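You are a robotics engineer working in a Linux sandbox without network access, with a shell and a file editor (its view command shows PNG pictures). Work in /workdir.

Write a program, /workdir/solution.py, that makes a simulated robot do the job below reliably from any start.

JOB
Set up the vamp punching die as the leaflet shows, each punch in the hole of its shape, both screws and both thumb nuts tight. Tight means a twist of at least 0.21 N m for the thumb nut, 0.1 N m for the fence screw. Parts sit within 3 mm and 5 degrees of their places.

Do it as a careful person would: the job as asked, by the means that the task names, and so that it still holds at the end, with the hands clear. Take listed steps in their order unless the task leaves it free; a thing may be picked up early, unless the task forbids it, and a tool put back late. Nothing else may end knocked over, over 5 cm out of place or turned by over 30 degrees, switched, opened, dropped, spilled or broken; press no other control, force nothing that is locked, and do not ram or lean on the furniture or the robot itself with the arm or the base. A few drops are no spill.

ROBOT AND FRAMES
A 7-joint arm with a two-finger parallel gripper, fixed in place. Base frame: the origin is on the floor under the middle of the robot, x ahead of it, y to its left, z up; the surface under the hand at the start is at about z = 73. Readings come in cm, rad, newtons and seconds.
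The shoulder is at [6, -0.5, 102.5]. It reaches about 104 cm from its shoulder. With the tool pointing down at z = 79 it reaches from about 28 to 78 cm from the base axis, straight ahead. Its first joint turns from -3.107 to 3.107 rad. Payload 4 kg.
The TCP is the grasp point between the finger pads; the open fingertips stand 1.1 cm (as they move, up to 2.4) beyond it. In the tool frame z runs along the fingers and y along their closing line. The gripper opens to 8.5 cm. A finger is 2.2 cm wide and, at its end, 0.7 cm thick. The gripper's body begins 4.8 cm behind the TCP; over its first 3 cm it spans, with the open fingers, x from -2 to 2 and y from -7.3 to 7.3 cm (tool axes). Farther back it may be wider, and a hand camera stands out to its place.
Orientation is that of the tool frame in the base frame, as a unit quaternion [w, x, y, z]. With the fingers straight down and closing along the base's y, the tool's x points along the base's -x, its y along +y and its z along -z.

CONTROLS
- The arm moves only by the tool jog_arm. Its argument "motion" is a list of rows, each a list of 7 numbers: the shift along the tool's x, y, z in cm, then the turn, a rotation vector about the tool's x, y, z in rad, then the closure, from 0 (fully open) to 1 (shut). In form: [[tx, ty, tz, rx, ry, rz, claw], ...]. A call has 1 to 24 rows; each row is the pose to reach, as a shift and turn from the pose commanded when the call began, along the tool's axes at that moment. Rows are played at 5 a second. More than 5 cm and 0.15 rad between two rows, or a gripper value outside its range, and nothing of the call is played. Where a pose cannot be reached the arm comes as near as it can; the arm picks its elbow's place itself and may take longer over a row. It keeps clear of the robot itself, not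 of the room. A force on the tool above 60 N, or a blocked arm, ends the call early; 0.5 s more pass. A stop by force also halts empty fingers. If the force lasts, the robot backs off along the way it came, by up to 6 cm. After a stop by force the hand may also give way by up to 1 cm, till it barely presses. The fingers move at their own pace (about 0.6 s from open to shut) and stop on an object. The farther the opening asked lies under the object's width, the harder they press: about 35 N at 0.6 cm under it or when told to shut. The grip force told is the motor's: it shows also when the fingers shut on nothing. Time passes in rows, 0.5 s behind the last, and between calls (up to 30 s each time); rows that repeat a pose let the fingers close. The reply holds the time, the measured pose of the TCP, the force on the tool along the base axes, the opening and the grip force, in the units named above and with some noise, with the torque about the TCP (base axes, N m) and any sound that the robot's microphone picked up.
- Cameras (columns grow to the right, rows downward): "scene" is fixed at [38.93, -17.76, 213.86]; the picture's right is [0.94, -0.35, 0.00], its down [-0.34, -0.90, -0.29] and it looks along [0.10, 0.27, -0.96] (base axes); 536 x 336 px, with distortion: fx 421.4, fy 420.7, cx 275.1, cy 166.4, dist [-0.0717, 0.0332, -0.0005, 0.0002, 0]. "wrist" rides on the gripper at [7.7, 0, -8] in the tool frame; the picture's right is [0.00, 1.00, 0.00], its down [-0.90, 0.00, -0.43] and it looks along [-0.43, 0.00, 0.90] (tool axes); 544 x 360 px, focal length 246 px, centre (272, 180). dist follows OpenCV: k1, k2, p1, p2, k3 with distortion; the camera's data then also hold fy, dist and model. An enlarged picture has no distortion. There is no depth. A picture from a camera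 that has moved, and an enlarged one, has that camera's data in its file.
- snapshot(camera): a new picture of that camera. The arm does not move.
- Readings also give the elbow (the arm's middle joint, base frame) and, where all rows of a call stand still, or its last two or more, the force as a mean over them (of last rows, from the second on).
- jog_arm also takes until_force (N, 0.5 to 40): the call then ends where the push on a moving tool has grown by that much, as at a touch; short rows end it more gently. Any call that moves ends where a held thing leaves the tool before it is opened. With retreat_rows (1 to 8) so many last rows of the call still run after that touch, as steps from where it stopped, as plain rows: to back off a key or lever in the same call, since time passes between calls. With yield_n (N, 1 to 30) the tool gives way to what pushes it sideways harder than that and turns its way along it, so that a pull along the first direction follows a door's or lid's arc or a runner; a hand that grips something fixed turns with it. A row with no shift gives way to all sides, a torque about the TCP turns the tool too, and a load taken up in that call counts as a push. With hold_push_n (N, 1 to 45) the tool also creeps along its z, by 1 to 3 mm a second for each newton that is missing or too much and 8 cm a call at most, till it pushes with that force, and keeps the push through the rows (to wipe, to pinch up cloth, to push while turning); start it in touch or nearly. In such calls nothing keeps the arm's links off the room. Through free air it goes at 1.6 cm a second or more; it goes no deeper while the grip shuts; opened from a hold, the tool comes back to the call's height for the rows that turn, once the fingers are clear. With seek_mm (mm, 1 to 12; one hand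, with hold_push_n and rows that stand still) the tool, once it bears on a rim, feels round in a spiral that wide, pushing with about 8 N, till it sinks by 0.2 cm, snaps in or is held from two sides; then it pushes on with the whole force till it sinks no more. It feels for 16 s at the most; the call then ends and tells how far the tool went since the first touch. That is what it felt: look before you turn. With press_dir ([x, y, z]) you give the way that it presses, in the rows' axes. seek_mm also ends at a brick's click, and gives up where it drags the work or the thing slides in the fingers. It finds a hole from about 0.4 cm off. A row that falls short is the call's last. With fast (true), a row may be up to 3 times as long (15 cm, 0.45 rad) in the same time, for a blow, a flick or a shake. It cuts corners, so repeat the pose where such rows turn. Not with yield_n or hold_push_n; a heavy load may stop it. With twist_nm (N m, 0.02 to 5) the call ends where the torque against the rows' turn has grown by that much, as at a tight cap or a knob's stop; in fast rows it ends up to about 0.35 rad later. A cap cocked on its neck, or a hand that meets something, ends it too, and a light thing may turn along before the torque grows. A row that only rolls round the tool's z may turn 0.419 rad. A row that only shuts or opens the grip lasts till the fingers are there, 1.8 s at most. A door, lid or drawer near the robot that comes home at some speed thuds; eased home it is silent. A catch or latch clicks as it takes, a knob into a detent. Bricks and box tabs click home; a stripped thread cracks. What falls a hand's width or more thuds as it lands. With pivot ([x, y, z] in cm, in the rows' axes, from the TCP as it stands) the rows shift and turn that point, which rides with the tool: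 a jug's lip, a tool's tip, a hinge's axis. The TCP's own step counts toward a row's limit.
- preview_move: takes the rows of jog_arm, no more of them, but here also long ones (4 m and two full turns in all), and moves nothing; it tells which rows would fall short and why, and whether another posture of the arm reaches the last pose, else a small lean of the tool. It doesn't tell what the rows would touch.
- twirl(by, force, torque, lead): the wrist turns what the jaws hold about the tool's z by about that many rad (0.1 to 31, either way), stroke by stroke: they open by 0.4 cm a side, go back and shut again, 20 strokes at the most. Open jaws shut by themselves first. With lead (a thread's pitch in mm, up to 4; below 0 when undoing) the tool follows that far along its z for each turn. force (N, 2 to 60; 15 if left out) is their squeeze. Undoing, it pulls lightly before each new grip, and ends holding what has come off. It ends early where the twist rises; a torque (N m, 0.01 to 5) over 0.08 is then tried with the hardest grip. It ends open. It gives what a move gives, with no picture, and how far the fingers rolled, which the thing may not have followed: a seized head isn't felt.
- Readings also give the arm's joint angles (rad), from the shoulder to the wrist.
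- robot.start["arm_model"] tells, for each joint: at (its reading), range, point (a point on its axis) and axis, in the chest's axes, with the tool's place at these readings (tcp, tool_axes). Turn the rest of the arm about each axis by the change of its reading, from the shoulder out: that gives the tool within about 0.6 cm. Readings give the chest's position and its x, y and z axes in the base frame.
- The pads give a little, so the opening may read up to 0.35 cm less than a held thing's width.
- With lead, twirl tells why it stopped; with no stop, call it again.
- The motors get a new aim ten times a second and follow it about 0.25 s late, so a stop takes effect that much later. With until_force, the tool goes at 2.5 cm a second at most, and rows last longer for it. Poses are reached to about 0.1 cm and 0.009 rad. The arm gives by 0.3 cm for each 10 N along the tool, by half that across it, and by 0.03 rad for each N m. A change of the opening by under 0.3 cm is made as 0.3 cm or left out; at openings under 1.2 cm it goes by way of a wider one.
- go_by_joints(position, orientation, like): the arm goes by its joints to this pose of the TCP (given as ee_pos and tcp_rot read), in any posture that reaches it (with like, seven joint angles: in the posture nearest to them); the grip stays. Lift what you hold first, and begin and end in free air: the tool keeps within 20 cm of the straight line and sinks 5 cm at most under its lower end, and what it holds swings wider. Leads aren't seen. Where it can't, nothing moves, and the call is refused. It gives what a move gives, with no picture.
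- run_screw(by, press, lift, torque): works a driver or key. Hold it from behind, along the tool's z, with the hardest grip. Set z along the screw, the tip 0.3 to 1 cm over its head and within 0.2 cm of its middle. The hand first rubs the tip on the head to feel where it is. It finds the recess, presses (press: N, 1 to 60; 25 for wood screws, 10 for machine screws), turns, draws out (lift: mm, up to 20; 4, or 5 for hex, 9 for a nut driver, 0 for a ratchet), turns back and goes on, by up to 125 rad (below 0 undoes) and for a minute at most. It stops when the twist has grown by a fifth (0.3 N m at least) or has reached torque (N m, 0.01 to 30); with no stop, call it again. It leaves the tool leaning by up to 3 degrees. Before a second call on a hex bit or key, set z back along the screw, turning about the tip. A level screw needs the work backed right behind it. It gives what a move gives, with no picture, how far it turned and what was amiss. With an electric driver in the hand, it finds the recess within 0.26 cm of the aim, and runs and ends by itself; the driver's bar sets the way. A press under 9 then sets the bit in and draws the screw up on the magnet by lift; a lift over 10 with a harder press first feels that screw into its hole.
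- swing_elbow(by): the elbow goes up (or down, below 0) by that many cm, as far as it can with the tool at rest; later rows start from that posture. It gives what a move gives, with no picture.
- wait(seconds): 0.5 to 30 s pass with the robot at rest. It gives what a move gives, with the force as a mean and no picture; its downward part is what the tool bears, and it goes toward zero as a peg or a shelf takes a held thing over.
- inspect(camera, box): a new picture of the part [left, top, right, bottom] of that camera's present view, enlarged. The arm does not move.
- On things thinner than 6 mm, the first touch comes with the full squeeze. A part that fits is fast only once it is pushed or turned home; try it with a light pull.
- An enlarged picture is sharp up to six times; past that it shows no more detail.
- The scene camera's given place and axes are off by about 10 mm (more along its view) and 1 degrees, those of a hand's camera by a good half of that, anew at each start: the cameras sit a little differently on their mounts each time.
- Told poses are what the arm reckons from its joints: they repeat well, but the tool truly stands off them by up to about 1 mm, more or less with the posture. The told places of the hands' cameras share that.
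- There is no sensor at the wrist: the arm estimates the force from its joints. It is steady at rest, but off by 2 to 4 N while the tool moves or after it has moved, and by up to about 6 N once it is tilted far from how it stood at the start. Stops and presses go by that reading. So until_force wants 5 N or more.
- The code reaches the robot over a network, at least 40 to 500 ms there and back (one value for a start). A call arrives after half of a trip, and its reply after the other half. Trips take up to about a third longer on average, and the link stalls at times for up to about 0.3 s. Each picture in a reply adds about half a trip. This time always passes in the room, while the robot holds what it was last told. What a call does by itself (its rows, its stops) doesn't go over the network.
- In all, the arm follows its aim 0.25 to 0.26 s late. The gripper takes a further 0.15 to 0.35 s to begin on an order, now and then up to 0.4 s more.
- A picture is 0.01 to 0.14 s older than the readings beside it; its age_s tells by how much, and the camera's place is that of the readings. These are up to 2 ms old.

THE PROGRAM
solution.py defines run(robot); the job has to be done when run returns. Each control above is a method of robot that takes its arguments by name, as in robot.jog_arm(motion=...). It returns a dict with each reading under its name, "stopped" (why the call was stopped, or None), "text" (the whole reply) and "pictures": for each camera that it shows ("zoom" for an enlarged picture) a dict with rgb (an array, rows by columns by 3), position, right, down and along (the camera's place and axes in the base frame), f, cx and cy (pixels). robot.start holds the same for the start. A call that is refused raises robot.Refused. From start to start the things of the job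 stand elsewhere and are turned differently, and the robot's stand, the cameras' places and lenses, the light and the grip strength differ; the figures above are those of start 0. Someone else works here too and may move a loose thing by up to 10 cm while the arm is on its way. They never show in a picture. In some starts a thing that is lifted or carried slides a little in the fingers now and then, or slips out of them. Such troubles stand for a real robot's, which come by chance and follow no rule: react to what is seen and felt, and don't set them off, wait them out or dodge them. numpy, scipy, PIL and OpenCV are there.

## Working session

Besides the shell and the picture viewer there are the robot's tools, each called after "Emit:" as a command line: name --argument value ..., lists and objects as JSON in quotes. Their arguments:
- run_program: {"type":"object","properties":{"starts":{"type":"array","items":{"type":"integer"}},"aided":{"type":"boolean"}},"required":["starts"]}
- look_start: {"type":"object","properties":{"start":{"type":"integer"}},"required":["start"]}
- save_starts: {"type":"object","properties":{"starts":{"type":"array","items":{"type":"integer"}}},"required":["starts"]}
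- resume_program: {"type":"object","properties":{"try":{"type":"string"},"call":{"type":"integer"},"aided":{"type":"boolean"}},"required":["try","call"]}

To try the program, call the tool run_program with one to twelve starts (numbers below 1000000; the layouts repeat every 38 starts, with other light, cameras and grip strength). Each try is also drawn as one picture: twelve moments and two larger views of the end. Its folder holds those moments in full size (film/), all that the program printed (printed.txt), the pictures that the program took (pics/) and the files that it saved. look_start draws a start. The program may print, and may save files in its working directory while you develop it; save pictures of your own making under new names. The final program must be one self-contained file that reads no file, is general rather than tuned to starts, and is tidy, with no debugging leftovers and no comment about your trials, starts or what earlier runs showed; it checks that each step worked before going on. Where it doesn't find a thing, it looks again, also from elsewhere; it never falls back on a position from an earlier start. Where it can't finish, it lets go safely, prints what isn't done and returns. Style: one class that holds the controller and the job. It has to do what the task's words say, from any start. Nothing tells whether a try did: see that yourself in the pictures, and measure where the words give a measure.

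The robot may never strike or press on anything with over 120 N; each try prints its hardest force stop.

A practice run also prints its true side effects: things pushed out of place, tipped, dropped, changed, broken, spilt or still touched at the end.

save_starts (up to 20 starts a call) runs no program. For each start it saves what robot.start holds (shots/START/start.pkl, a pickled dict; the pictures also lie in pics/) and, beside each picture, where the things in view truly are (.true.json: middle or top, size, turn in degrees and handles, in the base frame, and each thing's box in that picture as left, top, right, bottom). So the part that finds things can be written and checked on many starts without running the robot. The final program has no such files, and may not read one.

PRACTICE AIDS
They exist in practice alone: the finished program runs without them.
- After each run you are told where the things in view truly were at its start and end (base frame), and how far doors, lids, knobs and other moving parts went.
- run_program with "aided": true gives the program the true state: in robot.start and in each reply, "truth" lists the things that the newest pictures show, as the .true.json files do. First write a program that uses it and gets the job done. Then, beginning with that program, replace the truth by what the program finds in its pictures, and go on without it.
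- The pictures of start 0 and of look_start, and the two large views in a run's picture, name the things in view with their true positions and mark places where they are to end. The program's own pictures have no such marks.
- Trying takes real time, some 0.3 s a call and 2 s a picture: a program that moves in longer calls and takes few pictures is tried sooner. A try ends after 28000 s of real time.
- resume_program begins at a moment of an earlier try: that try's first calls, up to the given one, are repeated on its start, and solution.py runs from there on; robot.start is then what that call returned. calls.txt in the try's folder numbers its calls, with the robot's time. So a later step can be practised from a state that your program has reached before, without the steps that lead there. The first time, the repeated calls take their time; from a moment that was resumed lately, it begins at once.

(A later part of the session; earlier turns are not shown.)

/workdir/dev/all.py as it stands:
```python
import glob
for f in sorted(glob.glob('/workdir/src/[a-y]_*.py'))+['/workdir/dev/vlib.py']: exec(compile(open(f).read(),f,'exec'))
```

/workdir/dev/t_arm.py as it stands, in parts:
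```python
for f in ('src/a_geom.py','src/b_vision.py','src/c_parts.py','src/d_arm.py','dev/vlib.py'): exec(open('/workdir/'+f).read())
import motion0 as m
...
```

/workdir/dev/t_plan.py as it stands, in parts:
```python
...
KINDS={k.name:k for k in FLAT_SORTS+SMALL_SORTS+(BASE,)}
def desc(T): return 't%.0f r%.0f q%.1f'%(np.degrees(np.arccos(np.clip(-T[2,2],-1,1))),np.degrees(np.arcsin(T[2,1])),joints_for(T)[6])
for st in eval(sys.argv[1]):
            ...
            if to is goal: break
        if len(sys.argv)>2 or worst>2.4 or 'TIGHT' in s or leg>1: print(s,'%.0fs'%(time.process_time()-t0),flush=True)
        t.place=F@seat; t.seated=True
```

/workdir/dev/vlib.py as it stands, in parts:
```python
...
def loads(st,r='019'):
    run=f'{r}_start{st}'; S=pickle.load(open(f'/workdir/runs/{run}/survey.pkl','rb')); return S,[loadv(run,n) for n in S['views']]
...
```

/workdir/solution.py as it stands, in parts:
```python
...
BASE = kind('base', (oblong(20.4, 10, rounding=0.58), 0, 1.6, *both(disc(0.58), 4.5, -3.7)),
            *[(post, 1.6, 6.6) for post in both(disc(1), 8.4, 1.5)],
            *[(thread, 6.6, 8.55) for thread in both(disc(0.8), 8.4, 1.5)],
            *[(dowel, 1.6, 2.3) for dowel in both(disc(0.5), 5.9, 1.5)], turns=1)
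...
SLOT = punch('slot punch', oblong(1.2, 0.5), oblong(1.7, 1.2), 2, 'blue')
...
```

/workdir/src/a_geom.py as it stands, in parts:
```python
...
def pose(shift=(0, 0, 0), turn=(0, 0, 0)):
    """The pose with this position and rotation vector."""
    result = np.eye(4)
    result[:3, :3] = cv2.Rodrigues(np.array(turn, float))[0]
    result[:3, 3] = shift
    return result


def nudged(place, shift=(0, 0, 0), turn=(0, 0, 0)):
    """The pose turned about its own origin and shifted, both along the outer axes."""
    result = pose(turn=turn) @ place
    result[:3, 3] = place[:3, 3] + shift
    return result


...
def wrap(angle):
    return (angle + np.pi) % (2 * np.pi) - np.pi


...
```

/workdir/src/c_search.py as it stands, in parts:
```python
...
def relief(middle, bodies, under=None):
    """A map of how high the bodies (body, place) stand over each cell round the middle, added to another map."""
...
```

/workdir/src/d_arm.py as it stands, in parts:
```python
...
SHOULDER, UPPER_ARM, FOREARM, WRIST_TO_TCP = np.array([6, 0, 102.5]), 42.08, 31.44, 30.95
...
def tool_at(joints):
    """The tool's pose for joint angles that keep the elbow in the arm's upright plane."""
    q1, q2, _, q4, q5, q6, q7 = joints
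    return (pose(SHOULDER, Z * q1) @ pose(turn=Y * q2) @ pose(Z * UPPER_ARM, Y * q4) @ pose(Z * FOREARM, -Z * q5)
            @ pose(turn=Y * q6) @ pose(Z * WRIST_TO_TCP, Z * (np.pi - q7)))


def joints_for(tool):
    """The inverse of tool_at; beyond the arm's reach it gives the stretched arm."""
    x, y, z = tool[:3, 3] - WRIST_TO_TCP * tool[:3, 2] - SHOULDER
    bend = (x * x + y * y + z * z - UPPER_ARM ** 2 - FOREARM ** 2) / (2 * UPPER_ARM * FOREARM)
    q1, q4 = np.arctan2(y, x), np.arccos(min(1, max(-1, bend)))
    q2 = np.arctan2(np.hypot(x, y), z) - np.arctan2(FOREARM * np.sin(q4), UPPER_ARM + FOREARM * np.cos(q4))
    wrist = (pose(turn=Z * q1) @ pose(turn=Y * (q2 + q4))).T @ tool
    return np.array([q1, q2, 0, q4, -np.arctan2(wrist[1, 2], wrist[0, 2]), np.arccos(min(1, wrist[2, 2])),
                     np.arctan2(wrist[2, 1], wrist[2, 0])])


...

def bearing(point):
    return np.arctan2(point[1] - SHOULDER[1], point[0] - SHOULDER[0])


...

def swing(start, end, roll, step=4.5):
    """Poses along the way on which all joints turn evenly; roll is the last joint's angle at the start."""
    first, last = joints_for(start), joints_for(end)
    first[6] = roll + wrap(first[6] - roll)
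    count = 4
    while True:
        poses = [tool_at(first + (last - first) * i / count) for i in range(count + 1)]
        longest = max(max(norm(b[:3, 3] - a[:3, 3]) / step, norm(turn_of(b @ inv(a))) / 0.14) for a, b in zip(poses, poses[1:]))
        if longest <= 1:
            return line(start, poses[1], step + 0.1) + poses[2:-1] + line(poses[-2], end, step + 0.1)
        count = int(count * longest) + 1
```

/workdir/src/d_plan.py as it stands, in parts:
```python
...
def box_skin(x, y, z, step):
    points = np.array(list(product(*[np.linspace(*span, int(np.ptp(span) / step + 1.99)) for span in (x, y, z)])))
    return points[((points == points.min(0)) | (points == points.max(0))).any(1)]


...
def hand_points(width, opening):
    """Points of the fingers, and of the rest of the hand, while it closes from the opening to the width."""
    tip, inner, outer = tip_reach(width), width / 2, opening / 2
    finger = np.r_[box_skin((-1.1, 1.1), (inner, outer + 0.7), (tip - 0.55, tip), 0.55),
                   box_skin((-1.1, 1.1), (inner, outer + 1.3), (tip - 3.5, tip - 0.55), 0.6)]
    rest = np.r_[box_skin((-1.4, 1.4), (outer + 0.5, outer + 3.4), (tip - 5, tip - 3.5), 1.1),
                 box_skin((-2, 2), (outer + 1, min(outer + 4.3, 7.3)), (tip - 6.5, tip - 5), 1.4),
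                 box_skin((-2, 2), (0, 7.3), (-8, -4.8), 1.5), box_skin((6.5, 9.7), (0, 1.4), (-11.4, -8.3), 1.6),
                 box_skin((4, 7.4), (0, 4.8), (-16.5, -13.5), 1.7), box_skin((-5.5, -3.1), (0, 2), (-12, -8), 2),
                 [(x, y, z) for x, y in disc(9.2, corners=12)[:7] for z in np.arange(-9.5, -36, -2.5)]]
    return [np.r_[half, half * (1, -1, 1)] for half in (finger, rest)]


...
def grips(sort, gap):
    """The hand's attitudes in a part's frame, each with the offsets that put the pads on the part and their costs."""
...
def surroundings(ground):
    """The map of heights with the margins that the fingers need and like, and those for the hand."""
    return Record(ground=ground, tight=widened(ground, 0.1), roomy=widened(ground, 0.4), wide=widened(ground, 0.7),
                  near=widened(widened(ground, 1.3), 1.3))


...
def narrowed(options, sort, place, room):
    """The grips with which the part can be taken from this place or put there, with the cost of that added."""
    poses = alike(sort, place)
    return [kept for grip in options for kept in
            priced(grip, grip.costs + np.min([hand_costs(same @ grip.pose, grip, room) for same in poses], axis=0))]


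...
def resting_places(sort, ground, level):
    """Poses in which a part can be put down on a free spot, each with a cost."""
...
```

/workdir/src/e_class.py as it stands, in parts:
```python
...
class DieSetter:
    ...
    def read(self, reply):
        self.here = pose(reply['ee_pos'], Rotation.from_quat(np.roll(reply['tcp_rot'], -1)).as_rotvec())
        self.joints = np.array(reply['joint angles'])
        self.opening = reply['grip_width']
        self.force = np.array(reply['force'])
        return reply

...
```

View /workdir/m0.png

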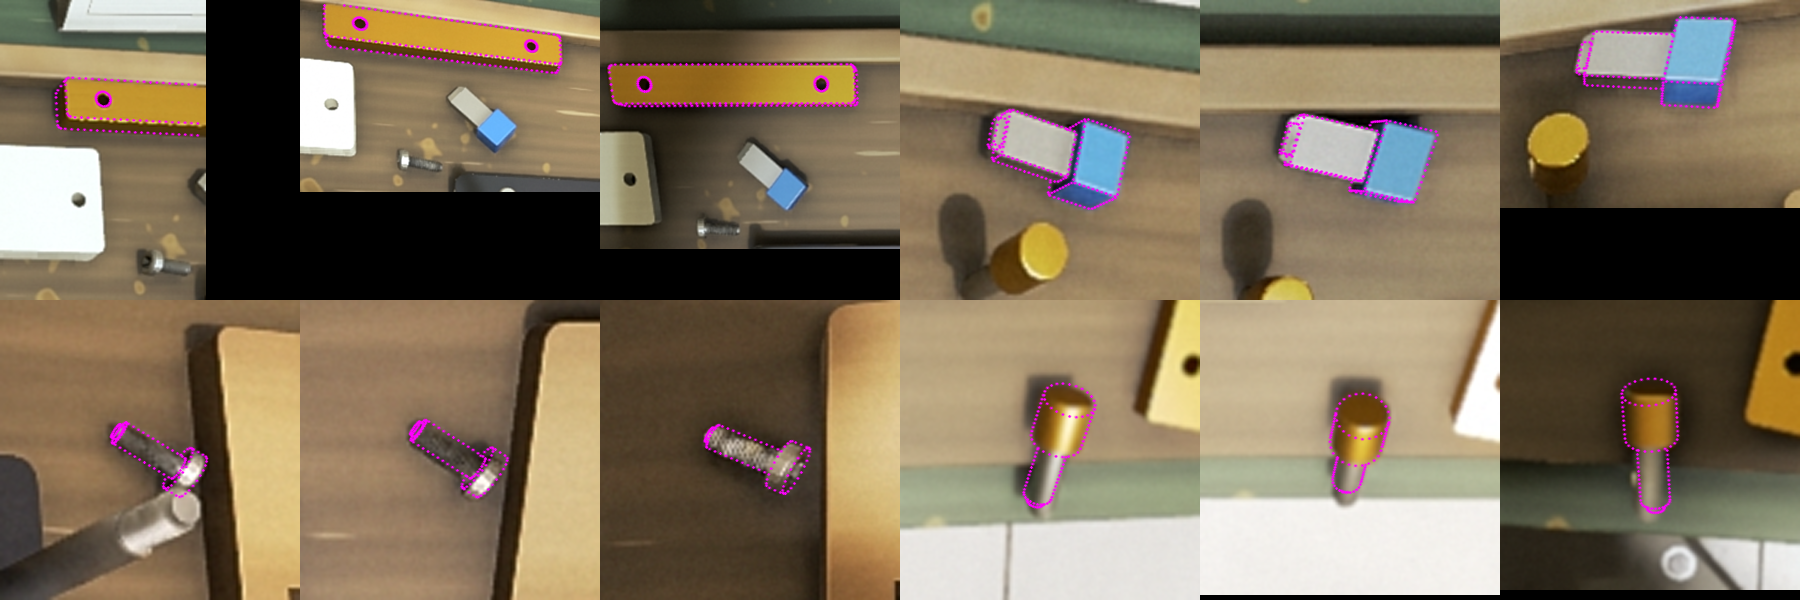

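```bash
cd /workdir
python3 - <<'E'
p='src/d_arm.py'; s=open(p).read()
i=s.index('def joints_for('); j=s.index('def bearing(')
s=s[:i]+'''def postures(tool):
    """The inverses of tool_at, with the wrist bent either way; beyond the arm's reach, the stretched arm's."""
    x, y, z = tool[:3, 3] - WRIST_TO_TCP * tool[:3, 2] - SHOULDER
    bend = (x * x + y * y + z * z - UPPER_ARM ** 2 - FOREARM ** 2) / (2 * UPPER_ARM * FOREARM)
    q1, q4 = np.arctan2(y, x), np.arccos(min(0.98, max(-0.8, bend)))
    q2 = np.arctan2(np.hypot(x, y), z) - np.arctan2(FOREARM * np.sin(q4), UPPER_ARM + FOREARM * np.cos(q4))
    wrist = (pose(turn=Z * q1) @ pose(turn=Y * (q2 + q4))).T @ tool
    return [np.array([q1, q2, 0, q4, -np.arctan2(way * wrist[1, 2], way * wrist[0, 2]), way * np.arccos(min(1, wrist[2, 2])),
                      np.arctan2(way * wrist[2, 1], way * wrist[2, 0])]) for way in (1, -1)]


def awkwardness(joints):
    _, q2, _, q4, q5, q6, q7 = joints
    roll = max(abs(q7), abs(q7 + q5) * (abs(q6) < 0.4))
    spare = np.array([q2 + 0.35, q4 - 0.25, 2.48 - q4, 2.0 - abs(q5), abs(q6) - 0.2, 1.95 - abs(q6), 2.75 - roll])
    return 100 * (spare.min() < 0) + (0.3 - spare).clip(0).sum() + 0.03 * abs(q7) + 0.3 * (q6 < 0)


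def joints_for(tool):
    return min(postures(tool), key=awkwardness)


def strain(tool):
    """How awkward the pose is for the arm: 0 when easy, infinite when out of range."""
    least = min(map(awkwardness, postures(tool)))
    return least if least < 100 else np.inf


def raised(tool, rise):
    """The pose that much higher, drawn in toward the shoulder if the arm is too short for it."""
    return tool_at(joints_for(nudged(tool, Z * rise))) if rise > 0 else tool


'''+s[j:]
s=s.replace('''def swing(start, end, roll, step=4.5):
    """Poses along the way on which all joints turn evenly; roll is the last joint's angle at the start."""
    first, last = joints_for(start), joints_for(end)
    first[6] = roll + wrap(first[6] - roll)
''','''def swing(start, end, joints, step=4.5):
    """Poses along the way on which all joints turn evenly, from about the given angles on."""
    first = joints + min((wrap(posture - joints) for posture in postures(start)), key=norm)
    last = joints_for(end)
''')
open(p,'w').write(s)
p='src/d_plan.py'; s=open(p).read()
s=s.replace("box_skin((-2, 2), (0, 7.3), (-8, -4.8), 1.5)","box_skin((-2, 2), (0, 6.3 + opening / 8.5), (-8, -4.8), 1.5)")
open(p,'w').write(s)
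p='dev/t_plan.py'; s=open(p).read()
s=s.replace("joints_for(T)[6])","joints_for(T)[6])+'-'*int(joints_for(T)[5]<0)").replace("worst>2.4 or","sort is SLOT or worst>2.4 or")
open(p,'w').write(s)
E
export OPENBLAS_NUM_THREADS=1; (python3 dev/t_plan.py 0,2,4,9 > /tmp/a.txt 2>&1 & python3 dev/t_plan.py 11,13,14,16 > /tmp/b.txt 2>&1; wait); cat /tmp/a.txt /tmp/b.txt | cut -c1-200
```

```text
0 slot pun at [ -4.2 -15.2   0.6] t90 r42: | 3.1 w1.7 t45 r1 q0.4 > t45 r-0 q-0.1- 1s
0 slot pun at [39.5  7.5  0.6] t90 r84: | 1.8 w1.7 t23 r-0 q-0.3 > t23 r-0 q-1.9 | 3.1 w1.7 t45 r0 q0.7 > t45 r-0 q-0.3- 2s
0 bush     at [ 12.3 -25.5  -0. ] t91 r41: | 0.3 w1.9 t1 r0 q0.8 > t0 r-0 q1.6 | 2.4 w1.9 t60 r0 q-2.4 > t30 r0 q1.1 16s
2 slot pun at [36.6  6.5  0.7] t91 r74: | 1.8 w3.7 t5 r-1 q-0.8 > t0 r0 q-0.0 | 3.4 w1.7 t45 r0 q-0.8 > t45 r-0 q-0.0- 2s
2 slot pun at [11.5 13.3  0. ] t0 r68: | 0.3 w1.2 t0 r0 q-2.2 > t0 r-0 q-1.3 1s
4 slot pun at [39.1  4.5  0.6] t89 r81: TIGHT | 3.7 w3.7 t25 r1 q-2.6 > t23 r0 q-0.3 | 3.2 w1.7 t45 r0 q-0.7 > t45 r-0 q-0.1- 2s
4 slot pun at [-4.6  8.5  0.6] t88 r61: | 1.7 w3.7 t2 r2 q0.0 > t0 r0 q-0.0 | 3.0 w1.7 t60 r-0 q2.4 > t30 r0 q-1.3 2s
9 screw    at [32.4 15.4  1.1] t56 r76: TIGHT FAIL 2s
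9 screw    at [15.9 15.1  1.3] t55 r69: TIGHT FAIL 2s
9 diamond  at [34.2 17.7 -0.8] t38 r79: TIGHT FAIL 1s
9 slot pun at [32.6 -0.5  0.7] t91 r63: | 0.4 w1.7 t3 r3 q1.7 > t0 r-0 q-1.2 | 3.4 w1.7 t45 r0 q0.7 > t45 r-0 q-0.0- 2s
9 slot pun at [5.2 9.  0.6] t89 r61: | 1.8 w3.7 t3 r1 q0.2 > t0 r0 q-0.0 | 3.3 w1.7 t45 r0 q-0.8 > t45 r-0 q-0.0- 2s
11 screw    at [-8.3 -7.6  0.3] t83 r53: | 2.7 w2.2 t1 r-1 q2.7 > t1 r1 q-0.1 | 1.6 w1.1 t60 r-0 q2.4 > t22 r-0 q-0.6 6s
11 screw    at [13.4  6.4  0.2] t83 r70: TIGHT FAIL 4s
11 slot pun at [-7.2 12.5  0.7] t65 r73: | 1.7 w1.7 t25 r-3 q-0.3 > t0 r0 q-1.5 | 3.1 w1.7 t45 r0 q-0.8 > t45 r-0 q-0.0- 2s
11 slot pun at [ 36.9 -11.9   0.7] t91 r65: | 0.2 w1.7 t1 r0 q-0.4 > t0 r0 q-1.6 | 3.1 w1.7 t45 r0 q-0.8 > t45 r-0 q-0.1- 2s
13 fence    at [13.6  6.7  0. ] t0 r56: | 2.9 w1.8 t7 r-0 q0.4 > t7 r0 q-1.6 1s
13 screw    at [-13.7  -4.    0.3] t86 r40: | 2.5 w2.2 t1 r-1 q1.2 > t2 r2 q-0.2 | 1.6 w1.1 t60 r-0 q2.5 > t23 r-0 q-0.0 7s
13 slot pun at [40.1  5.8  0.6] t90 r70: | 0.3 w1.7 t1 r1 q2.1 > t0 r0 q-0.0 | 0.1 w1.7 t0 r0 q-0.0 > t0 r0 q-1.1 | 0.1 w1.7 t0 r0 q-1.1 > t0 r0 q-0.0 | 0.1 w1.7 t0 r0 q-0.0 > t0 r0 q-1.1 3s
13 slot pun at [  9.2 -14.8   0.6] t90 r35: | 0.4 w1.7 t2 r-2 q-0.6 > t0 r0 q-1.1 | 0.1 w1.7 t0 r0 q-1.1 > t0 r0 q-0.0 | 0.1 w1.7 t0 r0 q-0.0 > t0 r0 q-1.1 | 0.1 w1.7 t0 r0 q-1.1 > t0 r0 q-0.0 4s
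14 screw    at [16.  15.   1.3] t56 r77: TIGHT FAIL 2s
14 slot pun at [32.9 -4.   0.6] t90 r71: | 0.3 w1.7 t2 r2 q0.4 > t0 r-0 q-1.2 | 3.1 w1.7 t45 r0 q0.7 > t45 r-0 q-0.1- 2s
14 slot pun at [ -2.8 -13.5   0.6] t90 r44: | 1.7 w3.7 t2 r0 q-2.2 > t0 r0 q0.0 | 3.1 w1.7 t45 r0 q-0.8 > t45 r-0 q-0.3- 3s
16 screw    at [-14.8  17.6  -0.7] t60 r62: TIGHT FAIL 3s
16 slot pun at [40.6 -9.3  0.6] t90 r69: | 0.3 w1.7 t2 r2 q0.2 > t0 r-0 q1.2 | 3.4 w1.7 t45 r0 q-0.6 > t45 r-0 q0.0- 2s
16 slot pun at [7.5 9.7 0.6] t92 r60: | 1.9 w3.7 t4 r-2 q0.4 > t0 r0 q0.0 | 2.9 w1.7 t60 r-0 q2.5 > t30 r0 q-0.9 2s
```

```bash
cd /workdir && cat > /tmp/t.py <<'E'
exec(open('/workdir/dev/all.py').read())
for st in (13,0):
    S,V=loads(st); F=S['frame']
    room=surroundings(relief(F[:3,3],[(BOARD,F),(LEAFLET,F),(BASE.body,F)]+[(k.body,F@p) for k,p in LEAFLET_STEPS[:9]]))
    G=[g for g in grips(SLOT,.35) if abs(g.width-1.7)<.01]
    tl=lambda g: round(np.degrees(np.arctan2(g.pose[:3,2]@np.cross(g.pose[:3,1],-Z),-g.pose[2,2])))
    print('r',norm(F[:2,3]-SHOULDER[:2]),np.degrees(wrap(np.arctan2(F[1,1],F[0,1])-bearing(F[:3,3]))))
    for drop in (.6,1.0):
        puts=narrowed(G,SLOT,F@pose((-3.1,.2,2.7+drop)),room); print(drop,[(tl(g),round(float(g.costs.min()),1),len(g.costs)) for g in puts])
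        best={}
        for c,P in resting_places(SLOT,room.wide,F[2,3]):
            for g in narrowed(puts,SLOT,P,room): best[tl(g)]=min(best.get(tl(g),9),round(float(g.costs.min()),1))
        print('  ',best)
E
python3 /tmp/t.py
```

```text
r 45.00497538504646 12.133633898662314
0.6 [(0, 0.0, 89), (7, 0.1, 107), (15, 0.3, 105), (-38, 0.6, 27), (-30, 0.6, 39), (-22, 0.5, 46), (-15, 0.4, 60), (-8, 0.2, 79)]
   {}
1.0 [(0, 0.0, 130), (7, 0.0, 151), (15, 0.3, 147), (-38, 0.4, 62), (-30, 0.2, 82), (-22, 0.1, 94), (-15, 0.1, 108), (-8, 0.0, 126)]
   {-30: 3.2}
r 57.79753180148251 15.335072016092276
0.6 [(0, 0.0, 99), (7, 0.0, 111), (15, 0.1, 106), (22, 0.4, 99), (45, 0.9, 84), (52, 1.1, 84), (60, 1.3, 90), (-22, 0.6, 50), (-15, 0.2, 62), (-8, 0.2, 81)]
   {45: 3.1}
1.0 [(0, 0.0, 143), (7, 0.0, 154), (15, 0.1, 148), (22, 0.3, 147), (45, 0.9, 136), (52, 1.0, 139), (60, 1.2, 148), (-22, 0.3, 98), (-15, 0.1, 110), (-8, 0.0, 127)]
   {45: 2.8, 52: 2.9, 60: 2.9}
```

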